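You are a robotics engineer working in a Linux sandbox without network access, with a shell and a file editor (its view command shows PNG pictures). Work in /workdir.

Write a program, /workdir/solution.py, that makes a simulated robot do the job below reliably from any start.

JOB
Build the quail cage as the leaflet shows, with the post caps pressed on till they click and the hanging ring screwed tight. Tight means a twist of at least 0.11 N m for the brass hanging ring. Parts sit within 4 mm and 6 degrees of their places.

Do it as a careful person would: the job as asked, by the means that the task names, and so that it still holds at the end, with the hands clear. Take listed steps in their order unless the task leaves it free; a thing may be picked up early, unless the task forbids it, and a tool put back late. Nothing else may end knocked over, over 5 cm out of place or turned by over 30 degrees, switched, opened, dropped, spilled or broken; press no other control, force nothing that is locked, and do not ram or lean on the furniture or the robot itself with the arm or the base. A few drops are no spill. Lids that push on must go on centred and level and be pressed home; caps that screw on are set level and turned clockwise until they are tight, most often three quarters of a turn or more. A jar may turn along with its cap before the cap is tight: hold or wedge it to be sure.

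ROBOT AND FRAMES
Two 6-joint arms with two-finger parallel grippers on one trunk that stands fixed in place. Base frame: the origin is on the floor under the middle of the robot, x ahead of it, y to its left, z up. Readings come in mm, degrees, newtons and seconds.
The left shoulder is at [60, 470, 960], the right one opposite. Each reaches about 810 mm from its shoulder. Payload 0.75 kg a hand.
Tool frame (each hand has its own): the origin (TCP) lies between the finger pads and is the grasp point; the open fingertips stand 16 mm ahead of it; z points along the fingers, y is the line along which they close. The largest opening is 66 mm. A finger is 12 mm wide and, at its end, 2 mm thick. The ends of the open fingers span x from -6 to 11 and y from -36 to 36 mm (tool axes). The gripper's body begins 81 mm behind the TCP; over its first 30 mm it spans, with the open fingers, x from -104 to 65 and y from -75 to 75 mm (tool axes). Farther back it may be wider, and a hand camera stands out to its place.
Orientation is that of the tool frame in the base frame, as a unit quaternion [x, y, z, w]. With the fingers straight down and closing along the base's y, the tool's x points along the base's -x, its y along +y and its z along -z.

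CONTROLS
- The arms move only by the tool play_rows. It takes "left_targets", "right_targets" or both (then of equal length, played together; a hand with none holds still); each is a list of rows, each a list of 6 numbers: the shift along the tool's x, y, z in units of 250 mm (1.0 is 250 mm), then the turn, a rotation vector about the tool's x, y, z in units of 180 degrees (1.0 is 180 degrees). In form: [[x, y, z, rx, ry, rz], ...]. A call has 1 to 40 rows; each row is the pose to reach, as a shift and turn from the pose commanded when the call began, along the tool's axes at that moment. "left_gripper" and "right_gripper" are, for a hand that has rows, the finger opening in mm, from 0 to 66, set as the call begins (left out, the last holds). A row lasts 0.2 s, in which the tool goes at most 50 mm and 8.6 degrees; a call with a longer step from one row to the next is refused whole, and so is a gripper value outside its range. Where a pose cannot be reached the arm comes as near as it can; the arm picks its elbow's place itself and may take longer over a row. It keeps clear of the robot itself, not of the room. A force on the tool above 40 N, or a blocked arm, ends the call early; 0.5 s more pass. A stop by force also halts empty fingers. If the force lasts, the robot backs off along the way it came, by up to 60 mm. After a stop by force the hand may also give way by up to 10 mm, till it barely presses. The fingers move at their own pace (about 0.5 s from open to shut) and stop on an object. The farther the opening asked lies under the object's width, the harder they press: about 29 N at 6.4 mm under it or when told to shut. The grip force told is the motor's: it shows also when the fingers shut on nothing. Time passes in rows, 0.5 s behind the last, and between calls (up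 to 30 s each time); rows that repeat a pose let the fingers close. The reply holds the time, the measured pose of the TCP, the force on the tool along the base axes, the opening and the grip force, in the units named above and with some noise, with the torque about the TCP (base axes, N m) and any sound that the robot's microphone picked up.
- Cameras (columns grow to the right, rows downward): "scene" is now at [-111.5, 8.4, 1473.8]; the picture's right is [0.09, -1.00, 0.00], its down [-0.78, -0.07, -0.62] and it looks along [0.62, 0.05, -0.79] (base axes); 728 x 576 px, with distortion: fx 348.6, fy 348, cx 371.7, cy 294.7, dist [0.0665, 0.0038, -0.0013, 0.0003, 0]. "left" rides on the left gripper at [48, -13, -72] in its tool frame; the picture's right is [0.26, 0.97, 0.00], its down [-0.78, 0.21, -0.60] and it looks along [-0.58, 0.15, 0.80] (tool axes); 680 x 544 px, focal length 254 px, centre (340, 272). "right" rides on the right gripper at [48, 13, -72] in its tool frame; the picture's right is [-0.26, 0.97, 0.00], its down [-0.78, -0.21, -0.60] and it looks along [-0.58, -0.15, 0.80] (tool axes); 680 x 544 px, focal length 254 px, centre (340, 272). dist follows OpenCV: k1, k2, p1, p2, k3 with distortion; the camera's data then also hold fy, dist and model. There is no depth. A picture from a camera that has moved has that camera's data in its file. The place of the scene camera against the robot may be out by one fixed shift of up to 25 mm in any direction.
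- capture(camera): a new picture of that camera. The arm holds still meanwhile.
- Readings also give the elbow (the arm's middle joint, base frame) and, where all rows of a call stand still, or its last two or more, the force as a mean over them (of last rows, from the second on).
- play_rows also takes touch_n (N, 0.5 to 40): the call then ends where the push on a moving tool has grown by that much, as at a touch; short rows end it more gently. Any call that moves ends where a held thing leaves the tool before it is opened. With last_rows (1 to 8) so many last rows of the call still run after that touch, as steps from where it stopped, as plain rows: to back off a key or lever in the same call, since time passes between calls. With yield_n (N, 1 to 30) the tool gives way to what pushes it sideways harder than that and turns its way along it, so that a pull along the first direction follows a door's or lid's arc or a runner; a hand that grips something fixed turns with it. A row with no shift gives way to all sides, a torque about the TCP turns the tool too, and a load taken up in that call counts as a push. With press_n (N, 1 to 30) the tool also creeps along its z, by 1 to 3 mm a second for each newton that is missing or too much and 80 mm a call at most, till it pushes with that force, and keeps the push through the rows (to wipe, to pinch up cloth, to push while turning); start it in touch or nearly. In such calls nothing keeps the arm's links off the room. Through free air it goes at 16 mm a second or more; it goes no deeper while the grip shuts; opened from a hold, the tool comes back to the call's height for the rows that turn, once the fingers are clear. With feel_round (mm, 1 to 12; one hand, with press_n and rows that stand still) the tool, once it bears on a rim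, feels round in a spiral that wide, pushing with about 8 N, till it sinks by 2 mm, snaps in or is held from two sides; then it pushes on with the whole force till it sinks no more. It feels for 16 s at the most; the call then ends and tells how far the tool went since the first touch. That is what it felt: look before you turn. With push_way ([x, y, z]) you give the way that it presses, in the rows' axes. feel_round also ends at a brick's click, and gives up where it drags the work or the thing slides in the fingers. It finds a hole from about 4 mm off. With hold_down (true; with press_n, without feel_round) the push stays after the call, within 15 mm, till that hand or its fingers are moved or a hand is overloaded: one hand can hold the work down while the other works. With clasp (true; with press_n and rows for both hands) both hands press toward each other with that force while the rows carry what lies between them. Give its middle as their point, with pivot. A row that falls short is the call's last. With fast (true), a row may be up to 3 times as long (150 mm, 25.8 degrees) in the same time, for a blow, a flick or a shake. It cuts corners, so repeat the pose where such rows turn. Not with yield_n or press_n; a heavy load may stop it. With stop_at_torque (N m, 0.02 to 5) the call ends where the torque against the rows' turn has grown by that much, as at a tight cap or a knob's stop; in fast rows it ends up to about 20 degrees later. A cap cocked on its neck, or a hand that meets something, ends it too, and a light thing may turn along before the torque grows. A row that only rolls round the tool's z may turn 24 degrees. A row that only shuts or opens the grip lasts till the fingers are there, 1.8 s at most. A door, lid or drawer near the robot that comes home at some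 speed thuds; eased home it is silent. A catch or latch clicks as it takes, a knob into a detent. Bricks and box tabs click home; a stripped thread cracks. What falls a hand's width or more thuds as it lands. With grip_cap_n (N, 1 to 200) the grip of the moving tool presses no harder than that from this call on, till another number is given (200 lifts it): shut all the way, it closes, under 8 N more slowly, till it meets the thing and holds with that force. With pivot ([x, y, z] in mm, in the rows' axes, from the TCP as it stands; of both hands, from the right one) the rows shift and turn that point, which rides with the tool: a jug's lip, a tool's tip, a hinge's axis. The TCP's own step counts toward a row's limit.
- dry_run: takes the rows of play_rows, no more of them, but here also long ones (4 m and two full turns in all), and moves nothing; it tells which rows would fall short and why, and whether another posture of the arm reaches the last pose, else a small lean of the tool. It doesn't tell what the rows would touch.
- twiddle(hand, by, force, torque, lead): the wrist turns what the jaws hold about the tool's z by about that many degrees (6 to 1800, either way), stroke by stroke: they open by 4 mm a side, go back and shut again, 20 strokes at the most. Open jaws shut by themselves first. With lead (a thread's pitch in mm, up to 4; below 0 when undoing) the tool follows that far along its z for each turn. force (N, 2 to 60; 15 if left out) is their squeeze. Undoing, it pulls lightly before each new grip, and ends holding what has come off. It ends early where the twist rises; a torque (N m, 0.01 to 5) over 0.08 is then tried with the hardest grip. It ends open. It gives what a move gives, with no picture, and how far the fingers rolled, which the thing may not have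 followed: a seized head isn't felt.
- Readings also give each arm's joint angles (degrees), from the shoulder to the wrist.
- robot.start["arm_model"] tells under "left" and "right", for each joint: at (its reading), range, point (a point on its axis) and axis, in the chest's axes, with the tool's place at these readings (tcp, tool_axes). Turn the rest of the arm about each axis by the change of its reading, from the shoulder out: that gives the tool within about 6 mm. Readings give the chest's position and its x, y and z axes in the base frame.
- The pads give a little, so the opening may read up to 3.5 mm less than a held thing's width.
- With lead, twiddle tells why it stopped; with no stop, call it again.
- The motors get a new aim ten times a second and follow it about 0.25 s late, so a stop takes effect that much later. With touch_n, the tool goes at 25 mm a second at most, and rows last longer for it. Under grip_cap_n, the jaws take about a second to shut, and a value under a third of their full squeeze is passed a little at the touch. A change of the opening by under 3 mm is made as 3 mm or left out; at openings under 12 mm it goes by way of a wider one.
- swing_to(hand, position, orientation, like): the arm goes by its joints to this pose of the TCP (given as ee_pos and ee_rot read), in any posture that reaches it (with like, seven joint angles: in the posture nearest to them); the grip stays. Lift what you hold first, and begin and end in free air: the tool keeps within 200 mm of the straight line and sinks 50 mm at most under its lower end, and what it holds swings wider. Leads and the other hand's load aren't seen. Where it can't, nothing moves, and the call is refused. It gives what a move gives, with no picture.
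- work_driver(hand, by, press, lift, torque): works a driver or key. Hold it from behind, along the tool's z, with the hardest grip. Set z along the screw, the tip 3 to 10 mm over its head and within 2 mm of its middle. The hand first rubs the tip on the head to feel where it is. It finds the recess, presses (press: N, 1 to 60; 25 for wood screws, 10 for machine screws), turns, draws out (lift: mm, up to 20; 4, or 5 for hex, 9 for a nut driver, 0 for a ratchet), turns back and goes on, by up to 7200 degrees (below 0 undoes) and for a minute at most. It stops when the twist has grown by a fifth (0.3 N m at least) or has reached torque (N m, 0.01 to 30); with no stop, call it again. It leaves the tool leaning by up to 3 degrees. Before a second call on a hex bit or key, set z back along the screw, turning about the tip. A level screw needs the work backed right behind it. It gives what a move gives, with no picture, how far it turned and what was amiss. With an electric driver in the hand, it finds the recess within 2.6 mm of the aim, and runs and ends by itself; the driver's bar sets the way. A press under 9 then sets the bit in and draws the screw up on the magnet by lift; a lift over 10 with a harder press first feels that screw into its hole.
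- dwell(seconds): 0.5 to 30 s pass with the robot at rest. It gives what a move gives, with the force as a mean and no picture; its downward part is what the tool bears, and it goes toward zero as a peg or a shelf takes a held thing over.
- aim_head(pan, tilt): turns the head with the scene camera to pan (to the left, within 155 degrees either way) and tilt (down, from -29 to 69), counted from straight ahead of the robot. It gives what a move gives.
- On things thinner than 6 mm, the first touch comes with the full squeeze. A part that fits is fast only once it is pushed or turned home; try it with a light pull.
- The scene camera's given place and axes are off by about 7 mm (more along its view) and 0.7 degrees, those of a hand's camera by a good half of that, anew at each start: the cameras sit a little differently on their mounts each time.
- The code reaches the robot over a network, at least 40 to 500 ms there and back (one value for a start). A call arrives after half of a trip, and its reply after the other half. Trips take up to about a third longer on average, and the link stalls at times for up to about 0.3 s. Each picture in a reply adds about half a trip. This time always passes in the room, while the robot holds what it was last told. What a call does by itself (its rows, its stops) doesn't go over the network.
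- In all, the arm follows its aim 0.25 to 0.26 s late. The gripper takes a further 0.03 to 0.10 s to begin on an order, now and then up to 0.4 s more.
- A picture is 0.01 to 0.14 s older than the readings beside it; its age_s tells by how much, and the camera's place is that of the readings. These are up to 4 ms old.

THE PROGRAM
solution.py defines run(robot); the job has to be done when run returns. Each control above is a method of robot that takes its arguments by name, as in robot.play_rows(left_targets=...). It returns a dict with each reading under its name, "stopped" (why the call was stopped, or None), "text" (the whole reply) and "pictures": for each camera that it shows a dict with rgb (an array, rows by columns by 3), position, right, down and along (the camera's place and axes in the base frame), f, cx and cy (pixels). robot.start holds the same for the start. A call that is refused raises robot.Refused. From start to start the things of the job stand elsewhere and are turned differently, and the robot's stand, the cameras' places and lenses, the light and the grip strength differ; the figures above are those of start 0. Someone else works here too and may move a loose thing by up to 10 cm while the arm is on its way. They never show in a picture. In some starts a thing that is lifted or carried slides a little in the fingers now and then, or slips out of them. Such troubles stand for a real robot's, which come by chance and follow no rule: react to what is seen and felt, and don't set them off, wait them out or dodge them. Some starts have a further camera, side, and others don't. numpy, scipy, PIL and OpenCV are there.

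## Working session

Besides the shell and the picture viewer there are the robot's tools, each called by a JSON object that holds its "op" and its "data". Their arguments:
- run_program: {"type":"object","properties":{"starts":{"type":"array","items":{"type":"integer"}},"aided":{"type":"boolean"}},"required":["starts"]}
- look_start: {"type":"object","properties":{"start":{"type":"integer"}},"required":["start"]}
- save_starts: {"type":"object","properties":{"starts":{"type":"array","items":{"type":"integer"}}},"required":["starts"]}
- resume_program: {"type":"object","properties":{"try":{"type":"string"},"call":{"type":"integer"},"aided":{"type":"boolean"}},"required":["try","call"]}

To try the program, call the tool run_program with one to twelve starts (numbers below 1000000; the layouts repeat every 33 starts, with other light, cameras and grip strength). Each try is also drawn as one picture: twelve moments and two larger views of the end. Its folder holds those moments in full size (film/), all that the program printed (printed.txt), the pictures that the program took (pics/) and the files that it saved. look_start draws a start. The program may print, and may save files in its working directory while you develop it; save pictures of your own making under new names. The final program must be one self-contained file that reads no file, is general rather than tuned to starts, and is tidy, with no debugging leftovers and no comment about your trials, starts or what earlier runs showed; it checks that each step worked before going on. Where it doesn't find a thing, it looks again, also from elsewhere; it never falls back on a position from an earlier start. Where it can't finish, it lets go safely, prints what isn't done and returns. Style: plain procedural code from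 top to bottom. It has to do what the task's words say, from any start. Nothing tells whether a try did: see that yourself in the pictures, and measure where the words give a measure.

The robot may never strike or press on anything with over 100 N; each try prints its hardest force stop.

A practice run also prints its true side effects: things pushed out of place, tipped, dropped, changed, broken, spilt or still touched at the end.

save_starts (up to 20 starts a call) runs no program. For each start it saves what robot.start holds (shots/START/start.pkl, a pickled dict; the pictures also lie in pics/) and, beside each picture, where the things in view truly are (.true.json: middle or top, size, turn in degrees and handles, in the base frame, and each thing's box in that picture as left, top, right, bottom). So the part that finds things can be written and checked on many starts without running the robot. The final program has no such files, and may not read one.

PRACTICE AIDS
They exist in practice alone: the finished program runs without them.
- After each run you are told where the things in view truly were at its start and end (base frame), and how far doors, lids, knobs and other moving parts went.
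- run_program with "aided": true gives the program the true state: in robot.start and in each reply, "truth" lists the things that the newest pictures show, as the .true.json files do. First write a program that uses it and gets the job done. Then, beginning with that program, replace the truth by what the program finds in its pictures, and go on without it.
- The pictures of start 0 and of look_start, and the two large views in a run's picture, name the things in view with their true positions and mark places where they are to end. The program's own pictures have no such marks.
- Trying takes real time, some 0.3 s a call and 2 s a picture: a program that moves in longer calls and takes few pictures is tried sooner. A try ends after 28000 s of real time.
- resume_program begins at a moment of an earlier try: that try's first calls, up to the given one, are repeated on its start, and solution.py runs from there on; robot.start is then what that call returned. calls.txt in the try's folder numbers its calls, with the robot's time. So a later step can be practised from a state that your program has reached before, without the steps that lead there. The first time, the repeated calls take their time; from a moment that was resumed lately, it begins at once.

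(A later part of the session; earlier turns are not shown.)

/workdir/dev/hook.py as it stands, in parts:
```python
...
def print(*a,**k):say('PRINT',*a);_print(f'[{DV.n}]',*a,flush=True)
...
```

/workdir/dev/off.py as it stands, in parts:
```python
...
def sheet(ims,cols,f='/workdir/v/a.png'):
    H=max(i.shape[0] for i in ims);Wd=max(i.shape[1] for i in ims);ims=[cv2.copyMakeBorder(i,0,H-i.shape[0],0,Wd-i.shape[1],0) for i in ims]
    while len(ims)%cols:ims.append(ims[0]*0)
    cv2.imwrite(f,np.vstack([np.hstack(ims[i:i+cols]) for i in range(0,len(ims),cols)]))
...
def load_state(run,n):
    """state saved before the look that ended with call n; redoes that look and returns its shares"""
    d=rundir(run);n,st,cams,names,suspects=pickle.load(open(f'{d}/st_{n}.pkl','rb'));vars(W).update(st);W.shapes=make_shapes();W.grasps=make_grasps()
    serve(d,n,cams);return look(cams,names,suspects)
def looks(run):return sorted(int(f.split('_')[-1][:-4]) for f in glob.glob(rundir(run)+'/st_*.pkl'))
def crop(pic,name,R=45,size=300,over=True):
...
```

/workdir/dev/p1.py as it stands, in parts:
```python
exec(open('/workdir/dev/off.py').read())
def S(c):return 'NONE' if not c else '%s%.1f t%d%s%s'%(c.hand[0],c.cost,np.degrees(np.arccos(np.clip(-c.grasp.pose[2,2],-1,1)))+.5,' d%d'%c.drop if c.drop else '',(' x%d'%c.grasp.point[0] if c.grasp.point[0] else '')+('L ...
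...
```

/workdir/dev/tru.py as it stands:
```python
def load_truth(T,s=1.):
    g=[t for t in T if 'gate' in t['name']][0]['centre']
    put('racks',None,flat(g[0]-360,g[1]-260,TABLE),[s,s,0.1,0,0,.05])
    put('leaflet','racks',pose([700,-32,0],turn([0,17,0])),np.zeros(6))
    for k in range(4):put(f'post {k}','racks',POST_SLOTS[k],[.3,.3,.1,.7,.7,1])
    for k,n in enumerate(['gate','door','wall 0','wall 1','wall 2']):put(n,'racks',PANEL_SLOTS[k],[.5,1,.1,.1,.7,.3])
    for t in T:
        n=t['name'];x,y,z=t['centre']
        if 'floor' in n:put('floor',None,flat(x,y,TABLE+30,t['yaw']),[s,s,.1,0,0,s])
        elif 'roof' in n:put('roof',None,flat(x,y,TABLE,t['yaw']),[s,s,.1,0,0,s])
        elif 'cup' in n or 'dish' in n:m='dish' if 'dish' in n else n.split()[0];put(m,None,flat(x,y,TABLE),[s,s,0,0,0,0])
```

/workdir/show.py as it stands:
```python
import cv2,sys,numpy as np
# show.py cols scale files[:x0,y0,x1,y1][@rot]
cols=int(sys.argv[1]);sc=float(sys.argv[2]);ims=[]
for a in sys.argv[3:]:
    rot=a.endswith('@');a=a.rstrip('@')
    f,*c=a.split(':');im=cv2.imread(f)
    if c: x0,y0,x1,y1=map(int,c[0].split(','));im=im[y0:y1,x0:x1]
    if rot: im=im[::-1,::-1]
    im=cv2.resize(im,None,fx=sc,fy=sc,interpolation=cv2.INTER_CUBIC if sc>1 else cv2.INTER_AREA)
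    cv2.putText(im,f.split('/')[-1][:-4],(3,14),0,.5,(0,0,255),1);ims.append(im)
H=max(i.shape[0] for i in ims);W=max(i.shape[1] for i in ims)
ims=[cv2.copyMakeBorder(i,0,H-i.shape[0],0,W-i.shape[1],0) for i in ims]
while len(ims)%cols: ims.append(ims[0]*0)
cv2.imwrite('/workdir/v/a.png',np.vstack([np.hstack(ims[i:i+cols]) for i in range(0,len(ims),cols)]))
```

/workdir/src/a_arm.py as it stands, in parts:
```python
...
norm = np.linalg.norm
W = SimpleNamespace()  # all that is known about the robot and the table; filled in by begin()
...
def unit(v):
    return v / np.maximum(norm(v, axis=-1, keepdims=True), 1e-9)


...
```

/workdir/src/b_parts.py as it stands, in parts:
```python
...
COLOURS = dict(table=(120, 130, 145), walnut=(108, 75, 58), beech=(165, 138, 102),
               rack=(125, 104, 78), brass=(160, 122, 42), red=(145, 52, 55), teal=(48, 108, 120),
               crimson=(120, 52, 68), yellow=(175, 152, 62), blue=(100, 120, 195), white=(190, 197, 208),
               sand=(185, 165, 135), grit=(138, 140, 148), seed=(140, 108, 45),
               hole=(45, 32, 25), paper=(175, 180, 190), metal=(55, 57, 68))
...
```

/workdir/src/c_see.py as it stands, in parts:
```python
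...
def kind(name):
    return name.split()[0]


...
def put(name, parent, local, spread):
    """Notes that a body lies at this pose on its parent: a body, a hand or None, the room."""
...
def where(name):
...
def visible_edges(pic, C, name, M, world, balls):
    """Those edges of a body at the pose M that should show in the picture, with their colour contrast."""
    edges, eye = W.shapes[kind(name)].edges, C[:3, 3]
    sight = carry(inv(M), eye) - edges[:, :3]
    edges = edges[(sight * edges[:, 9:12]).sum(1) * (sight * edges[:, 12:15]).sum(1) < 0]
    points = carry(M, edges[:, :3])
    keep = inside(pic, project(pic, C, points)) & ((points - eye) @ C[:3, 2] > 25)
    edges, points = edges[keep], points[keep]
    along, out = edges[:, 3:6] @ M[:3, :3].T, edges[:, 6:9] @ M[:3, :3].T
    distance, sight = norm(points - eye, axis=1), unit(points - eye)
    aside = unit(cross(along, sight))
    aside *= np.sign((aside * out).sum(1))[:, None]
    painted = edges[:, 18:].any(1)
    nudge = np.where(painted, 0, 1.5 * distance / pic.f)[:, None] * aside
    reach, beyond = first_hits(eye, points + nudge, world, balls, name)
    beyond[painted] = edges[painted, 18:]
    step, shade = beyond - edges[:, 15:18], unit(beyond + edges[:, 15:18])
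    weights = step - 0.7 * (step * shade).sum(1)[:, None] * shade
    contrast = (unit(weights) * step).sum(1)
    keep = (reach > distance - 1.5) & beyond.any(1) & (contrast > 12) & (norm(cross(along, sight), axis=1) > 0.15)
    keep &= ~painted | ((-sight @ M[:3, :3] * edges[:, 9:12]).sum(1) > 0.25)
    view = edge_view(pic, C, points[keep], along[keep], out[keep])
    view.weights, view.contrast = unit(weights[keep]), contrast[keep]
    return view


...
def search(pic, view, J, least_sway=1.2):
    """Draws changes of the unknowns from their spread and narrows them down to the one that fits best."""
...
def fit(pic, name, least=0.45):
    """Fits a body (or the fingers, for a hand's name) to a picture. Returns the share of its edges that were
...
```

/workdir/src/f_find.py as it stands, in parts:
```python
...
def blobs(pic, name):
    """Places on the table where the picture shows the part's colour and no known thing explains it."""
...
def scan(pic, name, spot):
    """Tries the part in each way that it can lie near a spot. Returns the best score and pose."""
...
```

```bash
cd /workdir; python3 show.py 2 0.55 runs/012_start22/o_0035.jpg runs/012_start22/o_0036.jpg runs/012_start22/o_0056.jpg runs/012_start22/o_0057.jpg
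```

```text
(no output)
```

View /workdir/v/a.png

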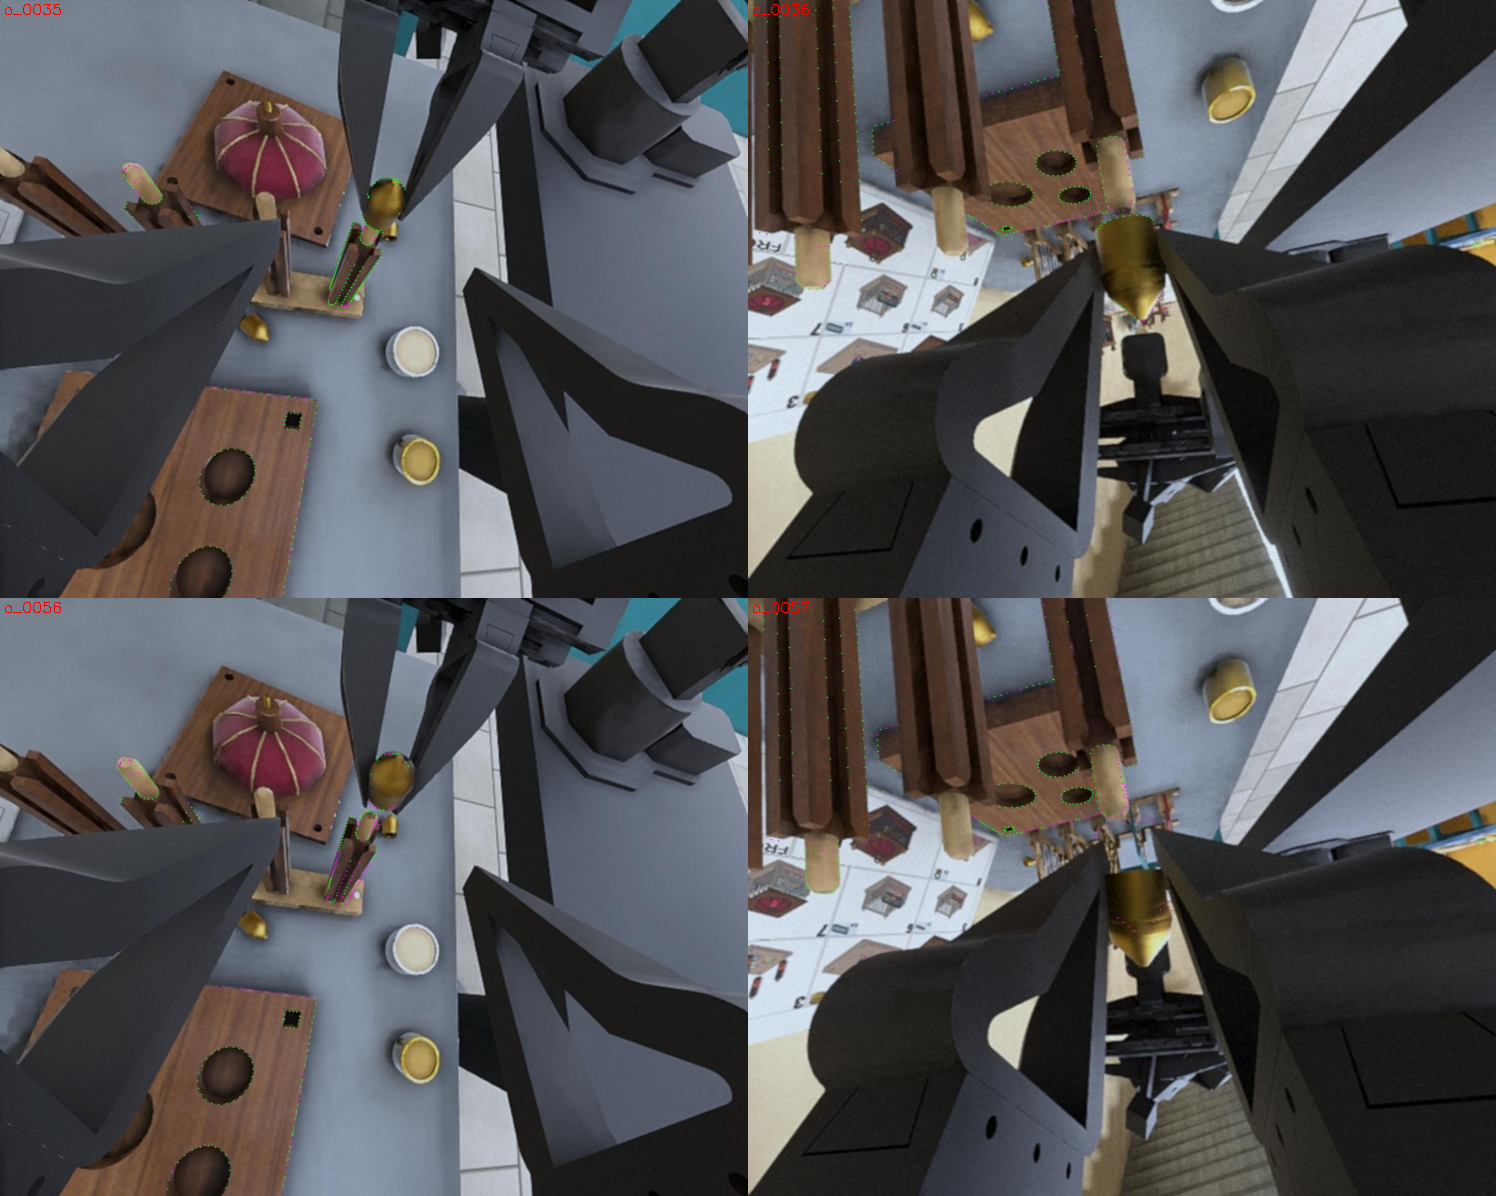

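```bash
cd /workdir; python3 dev/lg.py 012_start22 291 440 p | cut -c1-200 | grep -v misfit | tail -75
```

```text
291 PRINT FAIL the cap 0 does not go into its place
292 SOUND ['heard: thud']
293 CK ring
293 plan ring None
293 plan ring None
293 plan ring None
293 plan ring ('left', 2.25, 'tilt', 66, 'w', 33.2, array([0. , 0. , 31.3]), 'drop', 0)
297 l ring=74 ring:[1.4 -0.2 -0.2 0.1 0.1 2.7] | F[2. 1.5] roof[ 2.5 -0.3 0.6]t0/0.3
299 l ring=77 | F[2. 1.5] roof[ 2.5 -0.3 0.6]t0/0.3
305 fingers 0 32.5 32.4
307 l ring=75 ring:[0.9 -1.3 -0.4 -0.1 -0.9 -1.6] | F[2. 1.5] roof[ 2.5 -0.3 0.6]t0/0.3
310 l f=65 ring=77 ring:[-0.2 2.6 -2. -0.4 -0.1 -0.2] | F[2. 1.] roof[2.5 0.2 0.6]t0/0.3
313 lowered to -1.6
316 l f=58 ring=67 f:[-0.3 -1.8 0. -0. 0. -0.5] ring:[1.1 2.3 -0. -0.1 -0. 0.8] | F[ 1.7 -0.9] roof[2.3 1. 0.6]t0/0.3
316 plan ring None
316 plan ring None
316 plan ring ('right', 1.35, 'tilt', 110, 'w', 23.6, array([0., 0., 7.]), 'drop', 0)
320 r f=58 ring=63 f:[-1. 2.3 -0. 0. 0. -0.2] ring:[0.1 -2.1 0.1 0.1 -0.2 -1.7] | F[0.8 1.4] roof[ 3.5 -1.1 0.6]t0/0.3
322 r f=67 ring=49 | F[1.2 1.8] roof[ 3.1 -1.5 0.6]t0/0.3
328 fingers 0 23.1 32.6
330 r f=62 ring=81 ring:[1.3 0.6 -0.7 1.2 -2.7 0.8] | F[1.2 1.9] roof[ 3.1 -1.6 0.6]t0/0.3
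334 r roof=40 ring=82 ring:[0.5 -2.6 -1.1 0. 0. -0.1] | F[1.2 1.9] roof[ 3.2 -1.6 0.6]t0/0.3
336 lowered to 0.6
339 r roof=44 ring=62 | F[1.2 1.8] roof[ 3.1 -1.5 0.6]t0/0.3
339 plan ring None
339 plan ring ('right', 1.8, 'tilt', 60, 'w', 33.2, array([0. , 0. , 31.3]), 'drop', 0)
341 r roof=71 ring=57 | F[1.1 1.9] roof[ 2.6 -1.3 0.7]t0/0.3
343 r roof=58 ring=64 | F[1.1 1.8] roof[ 2.8 -1.5 0.9]t0/0.5
346 fingers 0 32.8 32.8
348 r roof=69 ring=69 | F[1.1 1.8] roof[ 2.8 -1.6 1. ]t0/0.6
351 r roof=59 ring=72 | F[1.1 1.8] roof[ 3.3 -1.1 1.3]t0/0.6
355 lowered to 1.6
358 r roof=60 ring=74 ring:[2.1 0.5 0.2 -0. -0. -3.9] | F[0.7 1.6] roof[ 2.9 -1.2 1.1]t0/0.4
358 plan ring ('right', 1.43, 'tilt', 0, 'w', 23.6, array([0., 0., 9.]), 'drop', 0)
363 r roof=38 ring=64 | F[0.6 1.6] roof[ 3.1 -1.2 1.1]t0/0.4
365 r roof=35 ring=61 | F[0.5 1.6] roof[ 3.1 -1.2 1.1]t0/0.4
371 fingers 0 21.0 32.8
373 try slid ring [0.1 -0.4 -1.1 3.1 4.5 1.1]
373 r roof=32 ring=52 | F[0.5 1.6] roof[ 3.2 -1.2 1.1]t0/0.4
378 try slid ring [0.6 -0.5 0. -1.6 -2.8 0.]
378 lr f=89 roof=76 ring=55 ring:[-1.4 -1.2 1.8 0. 0.4 -0.2] | F[1.7 0.5] roof[ 0.8 -0.5 1. ]t0/0.5
381 try slid ring [0.8 -0.5 0.5 -0.8 -1.7 -0.]
381 lr f=84 roof=72 ring=47 | F[1.7 0.3] roof[0.8 0.3 1.5]t0/0.5
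388 lowered to 3.6
392 roll (160, 6) {'stop_at_torque': 0.2} True q5 159 [4.8 1.4 -0.4] [-0.09, -0.12, 0.08] [-4.1, -0.3, 1.2]
395 roll (-20, 8) {} True q5 -20 [-0.6 -1.1 -0.5] [0.1, -0.28, -0.01] [-4.1, -1.5, 0.6]
396 fingers 0 20.8 32.7
398 roll (160, 6) {'stop_at_torque': 0.2} True q5 160 [0.2 -1. -0.6] [-0.03, -0.13, 0.05] [-2.3, -1.1, 0.0]
401 roll (-20, 8) {} True q5 -20 [-1.7 0.7 -0.7] [0.0, 0.26, -0.1] [3.7, 1.2, 2.4]
402 fingers 0 20.6 33.2
404 roll (160, 6) {'stop_at_torque': 0.2} True q5 160 [0.9 -0.9 0.1] [-0.07, -0.23, 0.07] [-2.6, -1.7, 0.4]
407 roll (-20, 8) {} True q5 -20 [-0.9 -0.7 -0.6] [0.15, -0.22, -0.06] [-7.1, -1.3, -0.3]
408 fingers 0 20.8 33.2
410 roll (160, 6) {'stop_at_torque': 0.2} True q5 159 [0.4 0.6 -0.1] [-0.06, 0.06, 0.05] [2.4, 1.7, 0.3]
413 roll (-20, 8) {} True q5 -20 [-1.4 -0.3 -0.6] [0.09, -0.18, -0.02] [-6.7, -2.0, 0.9]
414 fingers 0 20.6 32.8
416 roll (160, 6) {'stop_at_torque': 0.2} True q5 159 [1.3 -1.3 -0.1] [0.02, -0.01, 0.12] [-3.4, -0.8, 1.0]
419 roll (-20, 8) {} True q5 -20 [-1.1 1.5 -0.6] [-0.17, 0.18, 0.0] [-0.1, -0.3, 1.9]
420 fingers 0 20.8 33.0
422 roll (160, 6) {'stop_at_torque': 0.2} True q5 160 [-0.9 0.9 -0.1] [-0.05, 0.24, -0.04] [-1.8, -0.6, -0.4]
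425 roll (-20, 8) {} True q5 -20 [-0.2 -0.6 -0.5] [0.03, 0.04, -0.05] [-3.2, 0.1, 1.2]
426 fingers 0 20.8 33.2
427 STOPPED play_rows stopped in row 12 (right hand): the torque grew by the amount asked; the commanded pose is now the measured one
427 roll (160, 6) {'stop_at_torque': 0.2} False q5 41 [0.5 0.1 -0.2] [-0.09, -0.21, -0.16] [-4.6, -1.5, -1.1]
430 anchor right [-0.01 0.18 -0.02 0.03 0.09 0.]
432 try slid ring [3. -1. -0.4 -1.6 -1.5 0.3]
432 lr f=69 roof=76 ring=64 roof:[5.7 -0.2 0.5 0. 0. 1.2] ring:[6.7 0. 0.1 -0.2 1. 1.4] | F[2.1 0.9] roof[-1.9 0.5 2. ]t0/0.4
432 PRINT FINISHED
432 CK end
```

```bash
cd /workdir; python3 dev/lg.py 012_start31 321 450 p | cut -c1-200 | grep -v misfit | tail -60
```

```text
321 PRINT FAIL the cap 2 does not go into its place
322 SOUND ['heard: thud']
324 CK ring
324 plan ring None
324 plan ring None
324 plan ring None
324 plan ring ('left', 2.01, 'tilt', 72, 'w', 33.2, array([0. , 0. , 31.3]), 'drop', 0)
327 l ring=69 ring:[1.1 1.6 -0.2 0. -0. 1.] | F[ -8.6 -10.8] roof[-2.1 19.8 0.2]t0/0.1
329 l ring=71 ring:[-1.8 0.8 -0.2 0. -0. -0.4] | F[ -8.5 -10.8] roof[-2.2 19.8 0.2]t0/0.1
335 fingers 0 32.6 32.9
337 l ring=80 | F[ -8.5 -10.8] roof[-2.2 19.8 0.2]t0/0.1
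340 l ring=82 | F[ -8.5 -10.8] roof[-2.2 19.8 0.2]t0/0.1
344 lowered to -0.5
347 l ring=74 | F[ -8.5 -10.8] roof[-2.1 19.8 0.2]t0/0.1
347 plan ring None
347 plan ring None
347 plan ring ('right', 1.54, 'tilt', 110, 'w', 23.6, array([0., 0., 7.]), 'drop', 0)
351 r f=84 ring=62 f:[3.1 0.6 -0. 0. 0. 0.3] ring:[2.5 1.3 0.2 0.1 -0.4 -0.2] | F[ -5.4 -10.3] roof[-5.8 19.1 0.3]t0/0.1
353 r f=87 ring=56 | F[ -5. -10.3] roof[-6.2 19.1 0.3]t0/0.1
356 fingers 0 23.0 33.0
358 r f=84 ring=85 ring:[1. 0.4 -2.4 -1. -2.3 -0.] | F[ -4.8 -10.4] roof[-6.4 19.2 0.3]t0/0.1
362 r roof=2 ring=83 | F[ -4.8 -10.4] roof[-6.4 19.2 0.3]t0/0.1
365 lowered to -1.1
368 r roof=4 ring=68 | F[ -5.2 -10.4] roof[-6.6 19.2 0.3]t0/0.1
368 plan ring None
368 plan ring ('right', 1.13, 'tilt', 60, 'w', 33.2, array([0. , 0. , 31.3]), 'drop', 0)
370 r roof=5 ring=63 | F[ -5.2 -10.3] roof[-6.5 19.2 0.3]t0/0.1
372 r roof=9 ring=69 | F[ -5.2 -10.3] roof[-6.5 19.3 0.3]t0/0.1
377 fingers 0 32.6 32.5
379 r roof=18 ring=63 ring:[-0.8 1. -2.6 -0.7 0.8 -0.4] | F[ -5.1 -10.2] roof[-6.5 19.2 0.3]t0/0.1
383 try slid floor [-4.2 4.5 -0. 0. 0. 2.3]
383 r f=33 roof=15 ring=76 | F[ -5.2 -10.3] roof[-6.4 19.3 0.3]t0/0.1
386 lowered to -0.5
389 try slid floor [6.8 2.3 0. -0. 0. -6.1]
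389 try slid ring [0.8 1. -0. -0. -0. -5.9]
389 r f=36 roof=16 ring=75 ring:[0.9 0.9 -0. -0. -0. -1.7] | F[ -5.3 -10.5] roof[-6.5 19.2 0.3]t0/0.1
389 plan ring ('right', 1.49, 'tilt', 0, 'w', 23.6, array([0., 0., 9.]), 'drop', 0)
394 r roof=15 ring=66 ring:[-0.7 -0.2 0. 0.4 -0.2 -1.8] | F[ -5.4 -10.6] roof[-6.5 19.3 0.3]t0/0.1
396 r roof=6 ring=71 | F[ -5.4 -10.6] roof[-6.5 19.2 0.3]t0/0.1
402 fingers 0 21.1 32.8
404 r roof=3 ring=55 ring:[-0.2 -0.3 -1.1 1.6 2.4 1.8] | F[ -5.4 -10.6] roof[-6.5 19.2 0.3]t0/0.1
409 try slid ring [-3.4 2.2 5.3 4.5 7.3 -0.]
409 lr roof=19 ring=37 ring:[-2.1 2.3 -0.6 -0. 0.3 0.6] | F[ -5.4 -10.8] roof[-6.5 19.3 0.3]t0/0.1
412 lr roof=14 ring=40 | F[ -5.3 -10.8] roof[-6.6 19.3 0.3]t0/0.1
415 try slid ring [-0.2 0. 0.4 3.8 5.9 -0.3]
415 lr f=67 roof=18 ring=64 ring:[0.4 -2.9 2.9 1.1 1.7 -0.3] | F[ -4.9 -10.7] roof[-6.9 19.3 0.3]t0/0.1
418 try slid floor [-2.4 1.7 -0. -0. -0. -0.6]
418 try slid ring [-1.4 0.9 0.1 3.8 6.2 -0.2]
418 lr f=0 roof=16 ring=54 | F[ -4.6 -10.8] roof[-7.2 19.4 0.3]t0/0.1
421 try slid ring [-1.6 1. -0.3 2. 3.3 0.]
421 lr roof=16 ring=43 | F[ -4.6 -10.8] roof[-7.2 19.4 0.3]t0/0.1
425 lr roof=14 ring=68 | F[ -4.6 -10.7] roof[-7.2 19.3 0.3]t0/0.1
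433 lowered to 1.0
437 roll (160, 6) {'stop_at_torque': 0.2} True q5 160 [-0.4 -1.6 -9.6] [-0.1, 0.06, 0.05] [1.6, 0.7, 0.7]
440 roll (-20, 8) {} True q5 -20 [0. -2.3 2.5] [-0.08, -0.07, -0.02] [-8.2, -2.0, 3.1]
441 fingers 0 0.0 26.1
441 Traceback (most recent call last):
441 PRINT END Trouble('the ring has slipped out')
441 CK end
```

```bash
cd /workdir; grep -E "discover|look" runs/012_start2/log.txt | cut -c1-260 | tail -32; python3 -c "
import cv2
im=cv2.imread('runs/012_start22/film.png');print(im.shape)"; ls runs/012_start2/film | head -20
```

```text
[11 25s] look l floor=79 roof=62 post0=51 post1=51 post2=29 post3=30 gate=67 door=72 wall0=88 dish=74 blue=49 yellow=61 cap1=90 cap3=73
[11 25s]   discover left scans rin28 rin28
[13 29s] look r floor=70 dish=88 blue=51 yellow=52 cap0=75 cap1=80 cap2=82 cap3=78
[13 29s]   discover right scans rin43
[16 38s] look l floor=42 wall2=87
[16 38s]   discover left scans
[18 41s] look r floor=59 roof=67 post0=76 post1=67 post2=93 post3=100 gate=45 door=56 wall0=66 wall1=84 dish=71 yellow=55 cap1=57 cap3=68
[18 41s]   discover right scans rin39
[21 49s] look r floor=71 roof=46 post0=84 post1=72 post2=80 post3=76 gate=59 door=74 wall0=71 wall1=80 wall2=81 dish=80 blue=62 yellow=55 cap2=38 cap3=71
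[21 49s]   discover right scans rin60
[24 58s] look r floor=55 roof=33 post2=89 post3=90
[24 58s]   discover right scans
[27 66s] look l floor=81 gate=54 door=35 wall0=84 wall1=73 wall2=70 yellow=57
[27 66s]   discover left scans rin33
[30 74s] look r floor=78 roof=80 post1=100 post2=99 post3=95 cap0=31
[30 74s]   discover right cap 0[ 309. -458.  743.] scans rin39 cap48
[32 79s] look r floor=60 gate=60 door=54 wall0=58 wall1=44 dish=87 blue=58 yellow=64 cap1=70 cap3=67
[32 79s]   discover right scans rin52
[34 84s] look r floor=78 roof=94 post0=95 post1=91 gate=63 door=71 wall0=18 wall1=33 wall2=76 dish=88 blue=50 yellow=64 cap1=93 cap3=69
[34 84s]   discover right scans
[36 90s] look l floor=48 roof=0 wall0=62 wall1=50 wall2=38
[36 90s]   discover left scans
[39 98s] look l floor=65 gate=62 door=63 wall0=76 wall1=90 wall2=88 dish=87 yellow=80
[39 98s]   discover left scans
[41 102s] look l floor=75 roof=84 post0=90 post1=77 post2=74 post3=100 dish=61 blue=56 cap1=82 cap3=66
[41 102s]   discover left scans
[43 106s] look l floor=52 roof=91 post0=95 post1=72 gate=6 wall0=22 wall1=86 wall2=65 dish=94 blue=65 yellow=73 cap1=96 cap2=47 cap3=86
[43 106s]   discover left scans rin43
[45 112s] look l floor=67 roof=88 post0=92 post1=80 post2=75 dish=94 blue=55 yellow=76 cap0=69 cap1=87 cap2=80 cap3=62
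[45 112s]   discover left scans
[47 117s] look r floor=76 roof=85 post0=58 post1=79 post2=99 post3=100 dish=79 blue=86 yellow=57 cap0=93 cap1=72 cap2=83 cap3=72
[47 117s]   discover right scans
(1000, 1280, 3)
00_0s.png
01_9s.png
02_14s.png
03_29s.png
04_41s.png
05_48s.png
06_64s.png
07_72s.png
08_84s.png
09_96s.png
10_102s.png
11_117s.png
```

{"op": "look_start", "data": {"start": 2}}

```text
clock: 0.0
left_ee_pos: [321.9, 147.7, 1025.6]
left_ee_rot: [0.001, 1.0, 0.004, -0.004]
left_force: [0.6, -0.6, 0.1]
left_wrist_torque: [0.05, 0.0, -0.01]
left_opening: 65.9
left_finger_force: 0.0
left_joint angles: [50.9, 11.5, 0.0, 81.8, 0.1, 87.4, 50.7]
left_elbow: [135.2, 378.1, 1242.0]
right_ee_pos: [316.3, -159.8, 1083.8]
right_ee_rot: [0.0, 1.0, -0.004, -0.002]
right_force: [0.0, 1.0, -0.7]
right_wrist_torque: [-0.03, 0.02, 0.0]
right_opening: 65.9
right_finger_force: 0.0
right_joint angles: [50.5, 9.3, 0.0, 73.6, -0.1, 97.7, 50.4]
right_elbow: [128.2, -387.0, 1247.1]
chest position: [-0.0, 0.0, 960.0]
chest axes: [[1.0, -0.0002, 0.0], [0.0002, 1.0, 0.0], [0.0, 0.0, 1.0]]
head pan, tilt: [-11.7, 55.8]
pictures: runs/013_start2/pics/000_scene.png, runs/013_start2/pics/000_right.png, runs/013_start2/pics/000_left.png
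```

```bash
cd /workdir; python3 show.py 2 0.55 runs/012_start2/o_0013.jpg runs/012_start2/o_0021.jpg runs/012_start2/o_0032.jpg runs/012_start2/o_0047.jpg
```

```text
(no output)
```

View /workdir/v/a.png

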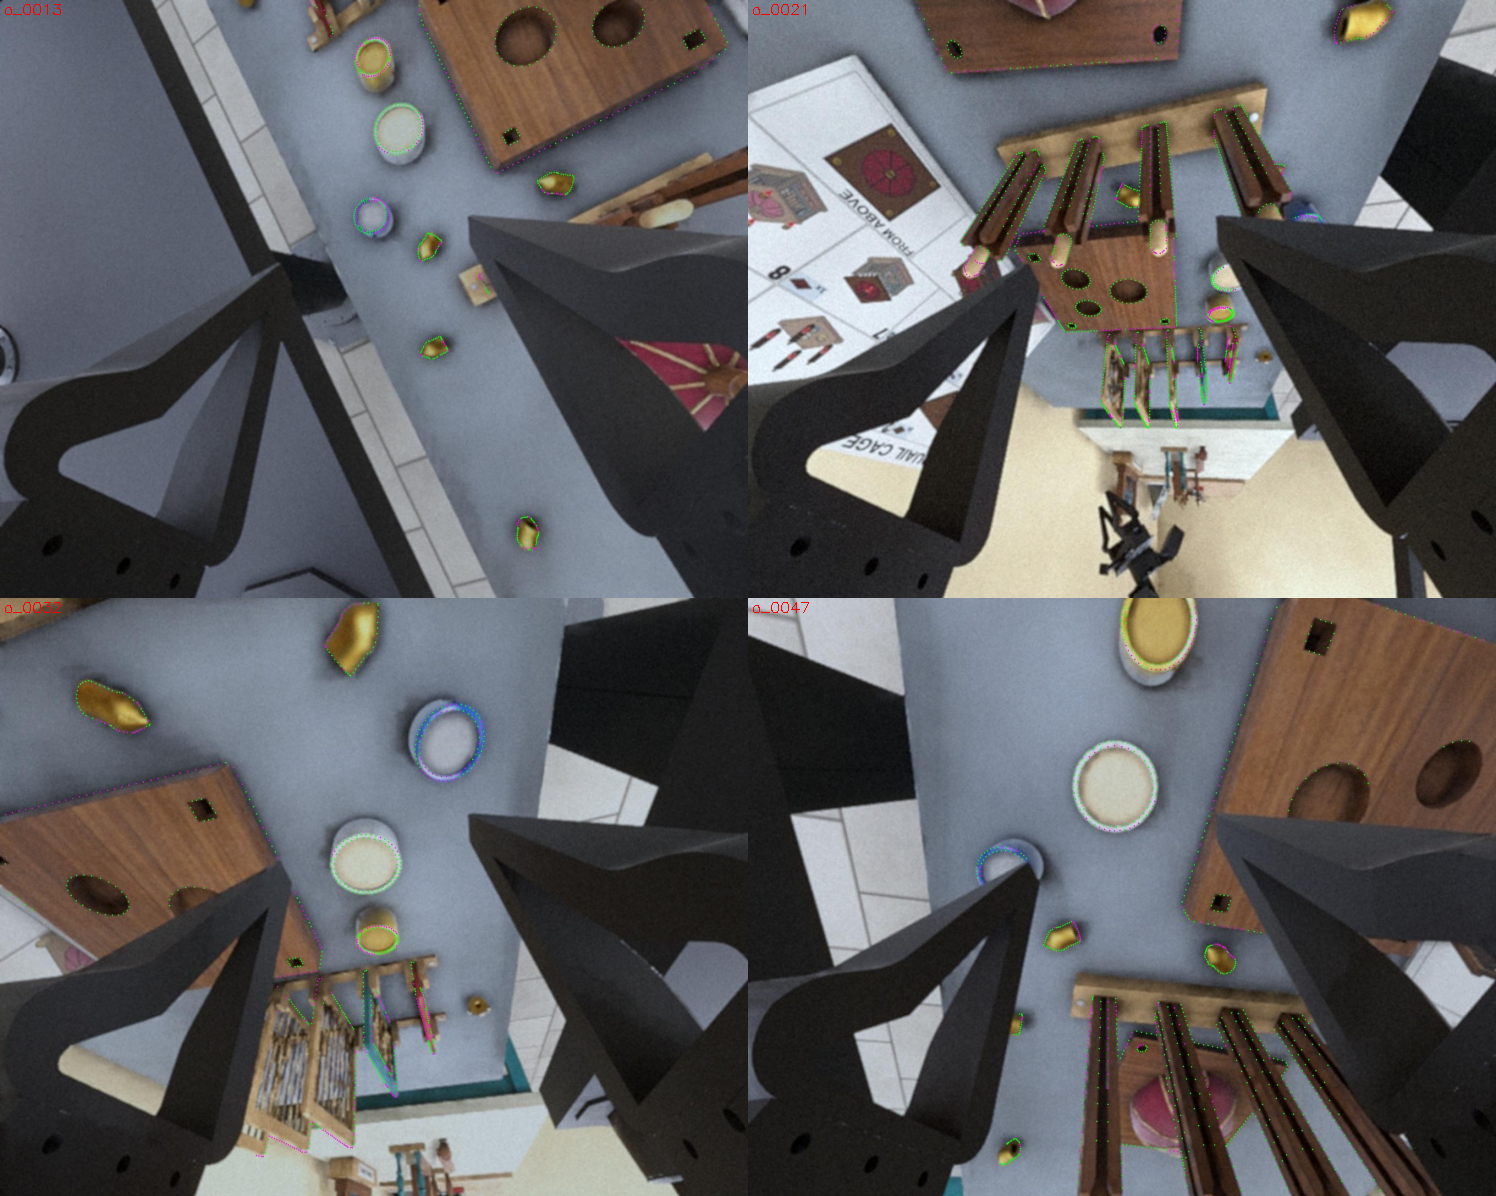

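```bash
cd /workdir; grep -E "discover|look" runs/012_start2/log.txt | cut -c1-200 | head -8; python3 show.py 3 0.4 runs/012_start2/o_00{07,11,16,27,36,39}.jpg
```

```text
[5 8s]   discover scene roof[ 526. -350.  733.] scans roo73
[5 8s]   discover scene floor[569.  26. 763.] scans flo81
[7 14s] look l floor=89 post2=96 post3=93 gate=78 door=35 floor:[-9.9 -2.5 -0.   0.  -0.1  0.2] roof:[-9.4 -3.8  0.  -0.  -0.   0.1] post 0:[-12.2  -3.7   0.    0.    0.   -0. ] post 1:[-12.2  -3.7   
[7 14s]   discover left dish[373.  14. 733.] blue[303. -58. 733.] yellow[383. 101. 733.] cap 0[ 294. -475.  743.] cap 1[ 356. -111.  743.] cap 2[ 310. -230.  743.] cap 3[ 505. -128.  743.] scans dis72
[9 21s] look r roof=80 post0=90 post1=98 post2=91 cap0=50 cap1=79 cap2=73 cap3=41
[9 21s]   discover right scans
[11 25s] look l floor=79 roof=62 post0=51 post1=51 post2=29 post3=30 gate=67 door=72 wall0=88 dish=74 blue=49 yellow=61 cap1=90 cap3=73
[11 25s]   discover left scans rin28 rin28
```

View /workdir/v/a.png

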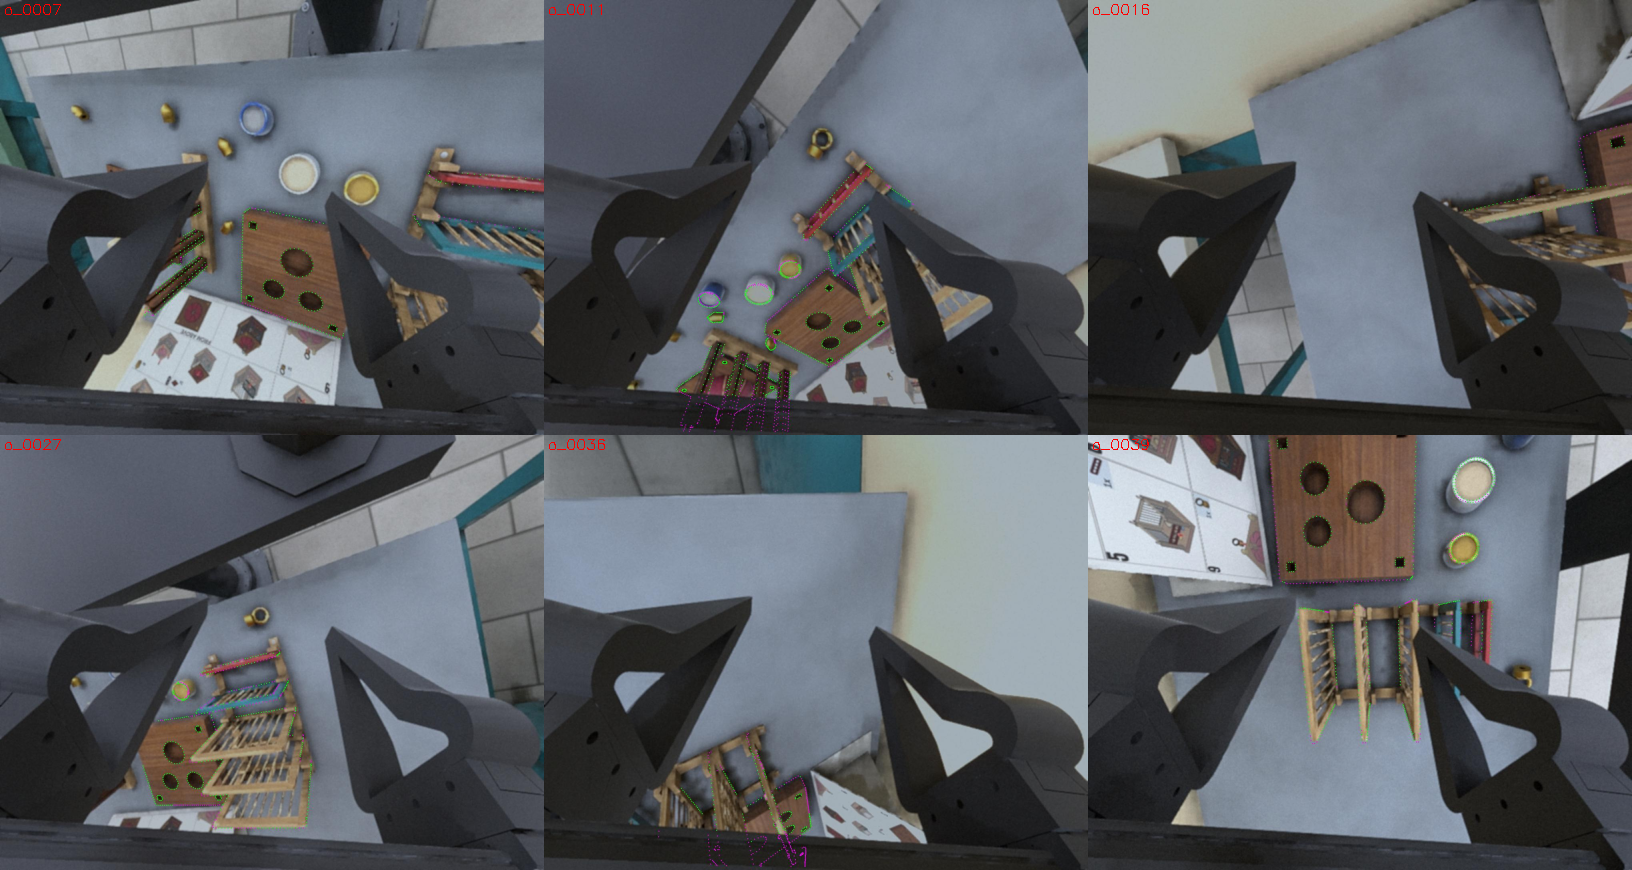

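```bash
cd /workdir; cat > /tmp/d.py <<'EOF'
exec(open('/workdir/dev/off.py').read())
ims=[]
for n in (11,27,32,43):
    load_state('012_start2',n);p=W.pics[0]
    for s in blobs(p,'ring'):
        sc,M=scan(p,'ring',s);print(n,s,sc)
        if M is not None and abs(s[1]-280)<60:
            put('ring',None,M,[5,5,.2,.1,.1,5]);ims+=[crop(p,'ring',40,400,False),crop(p,'ring',40,400)];print(fit(p,'ring',.1),where('ring')[:3,3],where('ring')[:3,2]);ims+=[crop(p,'ring',40,400)];W.bodies['ring'].present=False
sheet(ims,3)
EOF
python3 /tmp/d.py
```

```text
11 [280.89 298.56 748.  ] 0.275586972086875
0.37662337662337664 [281.71 298.39 733.  ] [-0. -0.  1.]
11 [277.6  325.95 748.  ] 0.276619214144339
0.42857142857142855 [281.23 288.66 748.49] [-0.01  0.96 -0.27]
27 [282.6 299.8 748. ] 0.33233347436260313
0.6704545454545454 [280.92 287.73 748.5 ] [-0.03  0.96 -0.27]
32 [282.92 287.22 748.  ] 0.5248610133282811
0.5164835164835165 [283.1  285.09 748.5 ] [-0.15  0.95 -0.27]
43 [281.76 299.13 748.  ] 0.431861319965665
0.4725274725274725 [281.86 286.02 748.5 ] [-0.14  0.95 -0.27]
```

View /workdir/v/a.png

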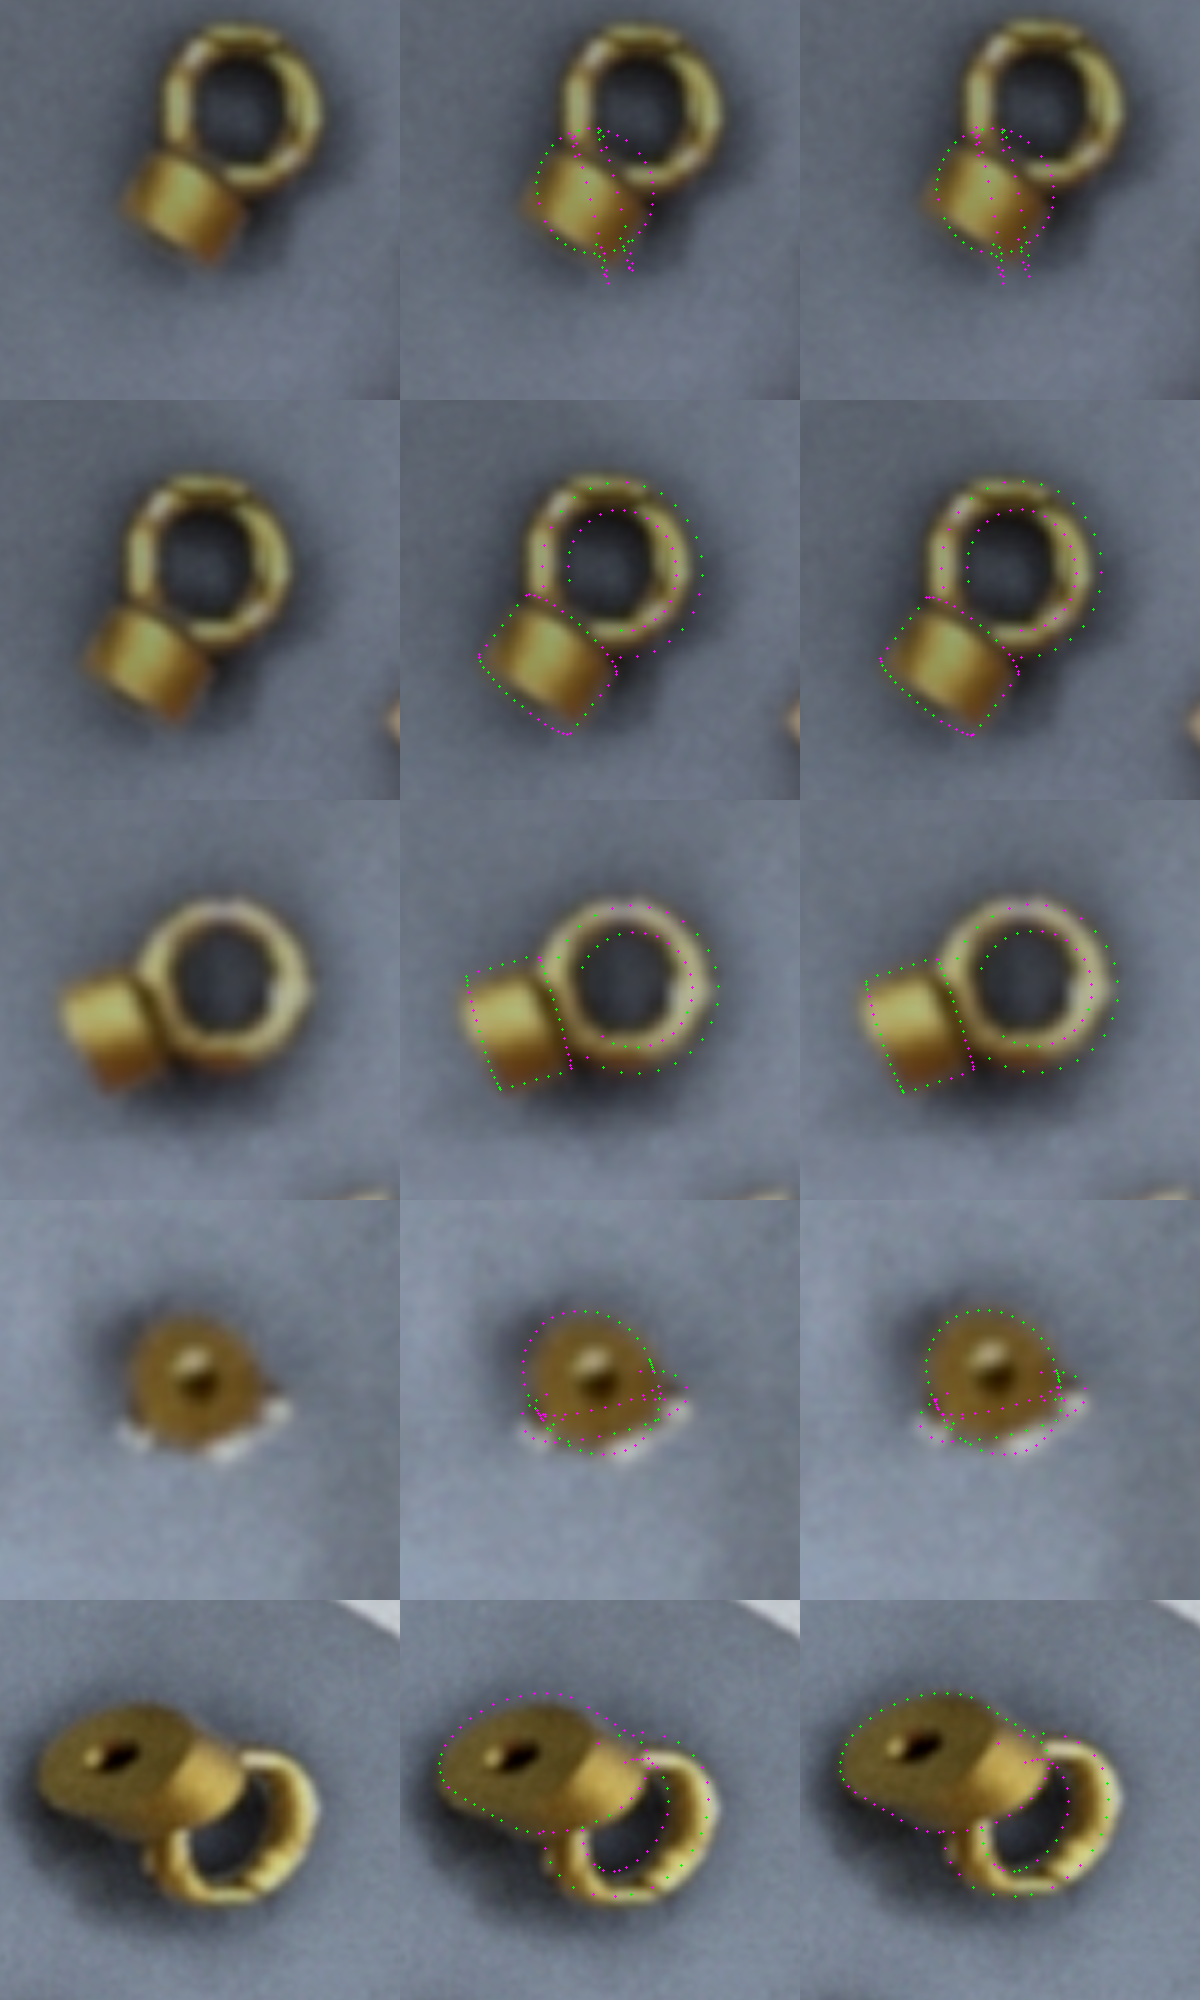

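```bash
cd /workdir; cat > /tmp/d.py <<'EOF'
exec(open('/workdir/dev/off.py').read())
src=open('/workdir/src/c_see.py').read();import re
body=re.search(r'^def visible_edges.*?(?=^def )',src,re.S|re.M)[0]
old="    weights = step - 0.7 * (step * shade).sum(1)[:, None] * shade\n"
def variant(k):
    exec(body.replace(old,old+f"    metal=(edges[:,15:18]==COLOURS['brass']).all(1)&(beyond==COLOURS['table']).all(1);b=unit(beyond)\n    if {k}:weights[metal]=(step-{k}*(step*b).sum(1)[:,None]*b+{k-1 if k>1 else 0}*0*b)[metal]\n"),globals())
L=[(r,n) for r in ('012_start2','012_start22','012_start31','012_start14','012_start6') for n in looks(r) if n<48 or (r[-2:] in('22','31') and 293<n<400)]
for k in (0,1.0,'1.0'):
    if k=='1.0':
        exec(body.replace(old,old+f"    metal=(edges[:,15:18]==COLOURS['brass']).all(1)&(beyond==COLOURS['table']).all(1);b=unit(beyond)\n    weights[metal]=(unit(step-(step*b).sum(1)[:,None]*b)-.12*b)[metal]\n"),globals())
    else:variant(k)
    R={'cap':[],'ring':[]};sc=[]
    for r,n in L:
        s=load_state(r,n)
        for m,v in s.items():
            if kind(m) in R and v is not None and norm(where(m)[:3,3]-where(W.pics[0].eye)[:3,3])<350:R[kind(m)].append(v)
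        if r=='012_start2' and n in(11,27,32,43):sc.append(round(max(scan(W.pics[0],'ring',s)[0] for s in blobs(W.pics[0],'ring')),2))
    print(k,{m:(len(v),np.percentile(v,[10,25,50,75]).round(2)) for m,v in R.items()},sc,flush=True)
EOF
python3 /tmp/d.py
```

```text
0 {'cap': (56, array([0.44, 0.64, 0.76, 0.89])), 'ring': (40, array([0.51, 0.62, 0.68, 0.75]))} [np.float64(0.28), np.float64(0.33), np.float64(0.52), np.float64(0.43)]
1.0 {'cap': (57, array([0.4 , 0.57, 0.68, 0.85])), 'ring': (40, array([0.49, 0.59, 0.72, 0.77]))} [np.float64(0.54), np.float64(0.54), np.float64(0.41), np.float64(0.64)]
1.0 {'cap': (56, array([0.34, 0.5 , 0.66, 0.78])), 'ring': (40, array([0.44, 0.51, 0.63, 0.75]))} [np.float64(0.67), np.float64(0.7), np.float64(0.36), np.float64(0.74)]
```

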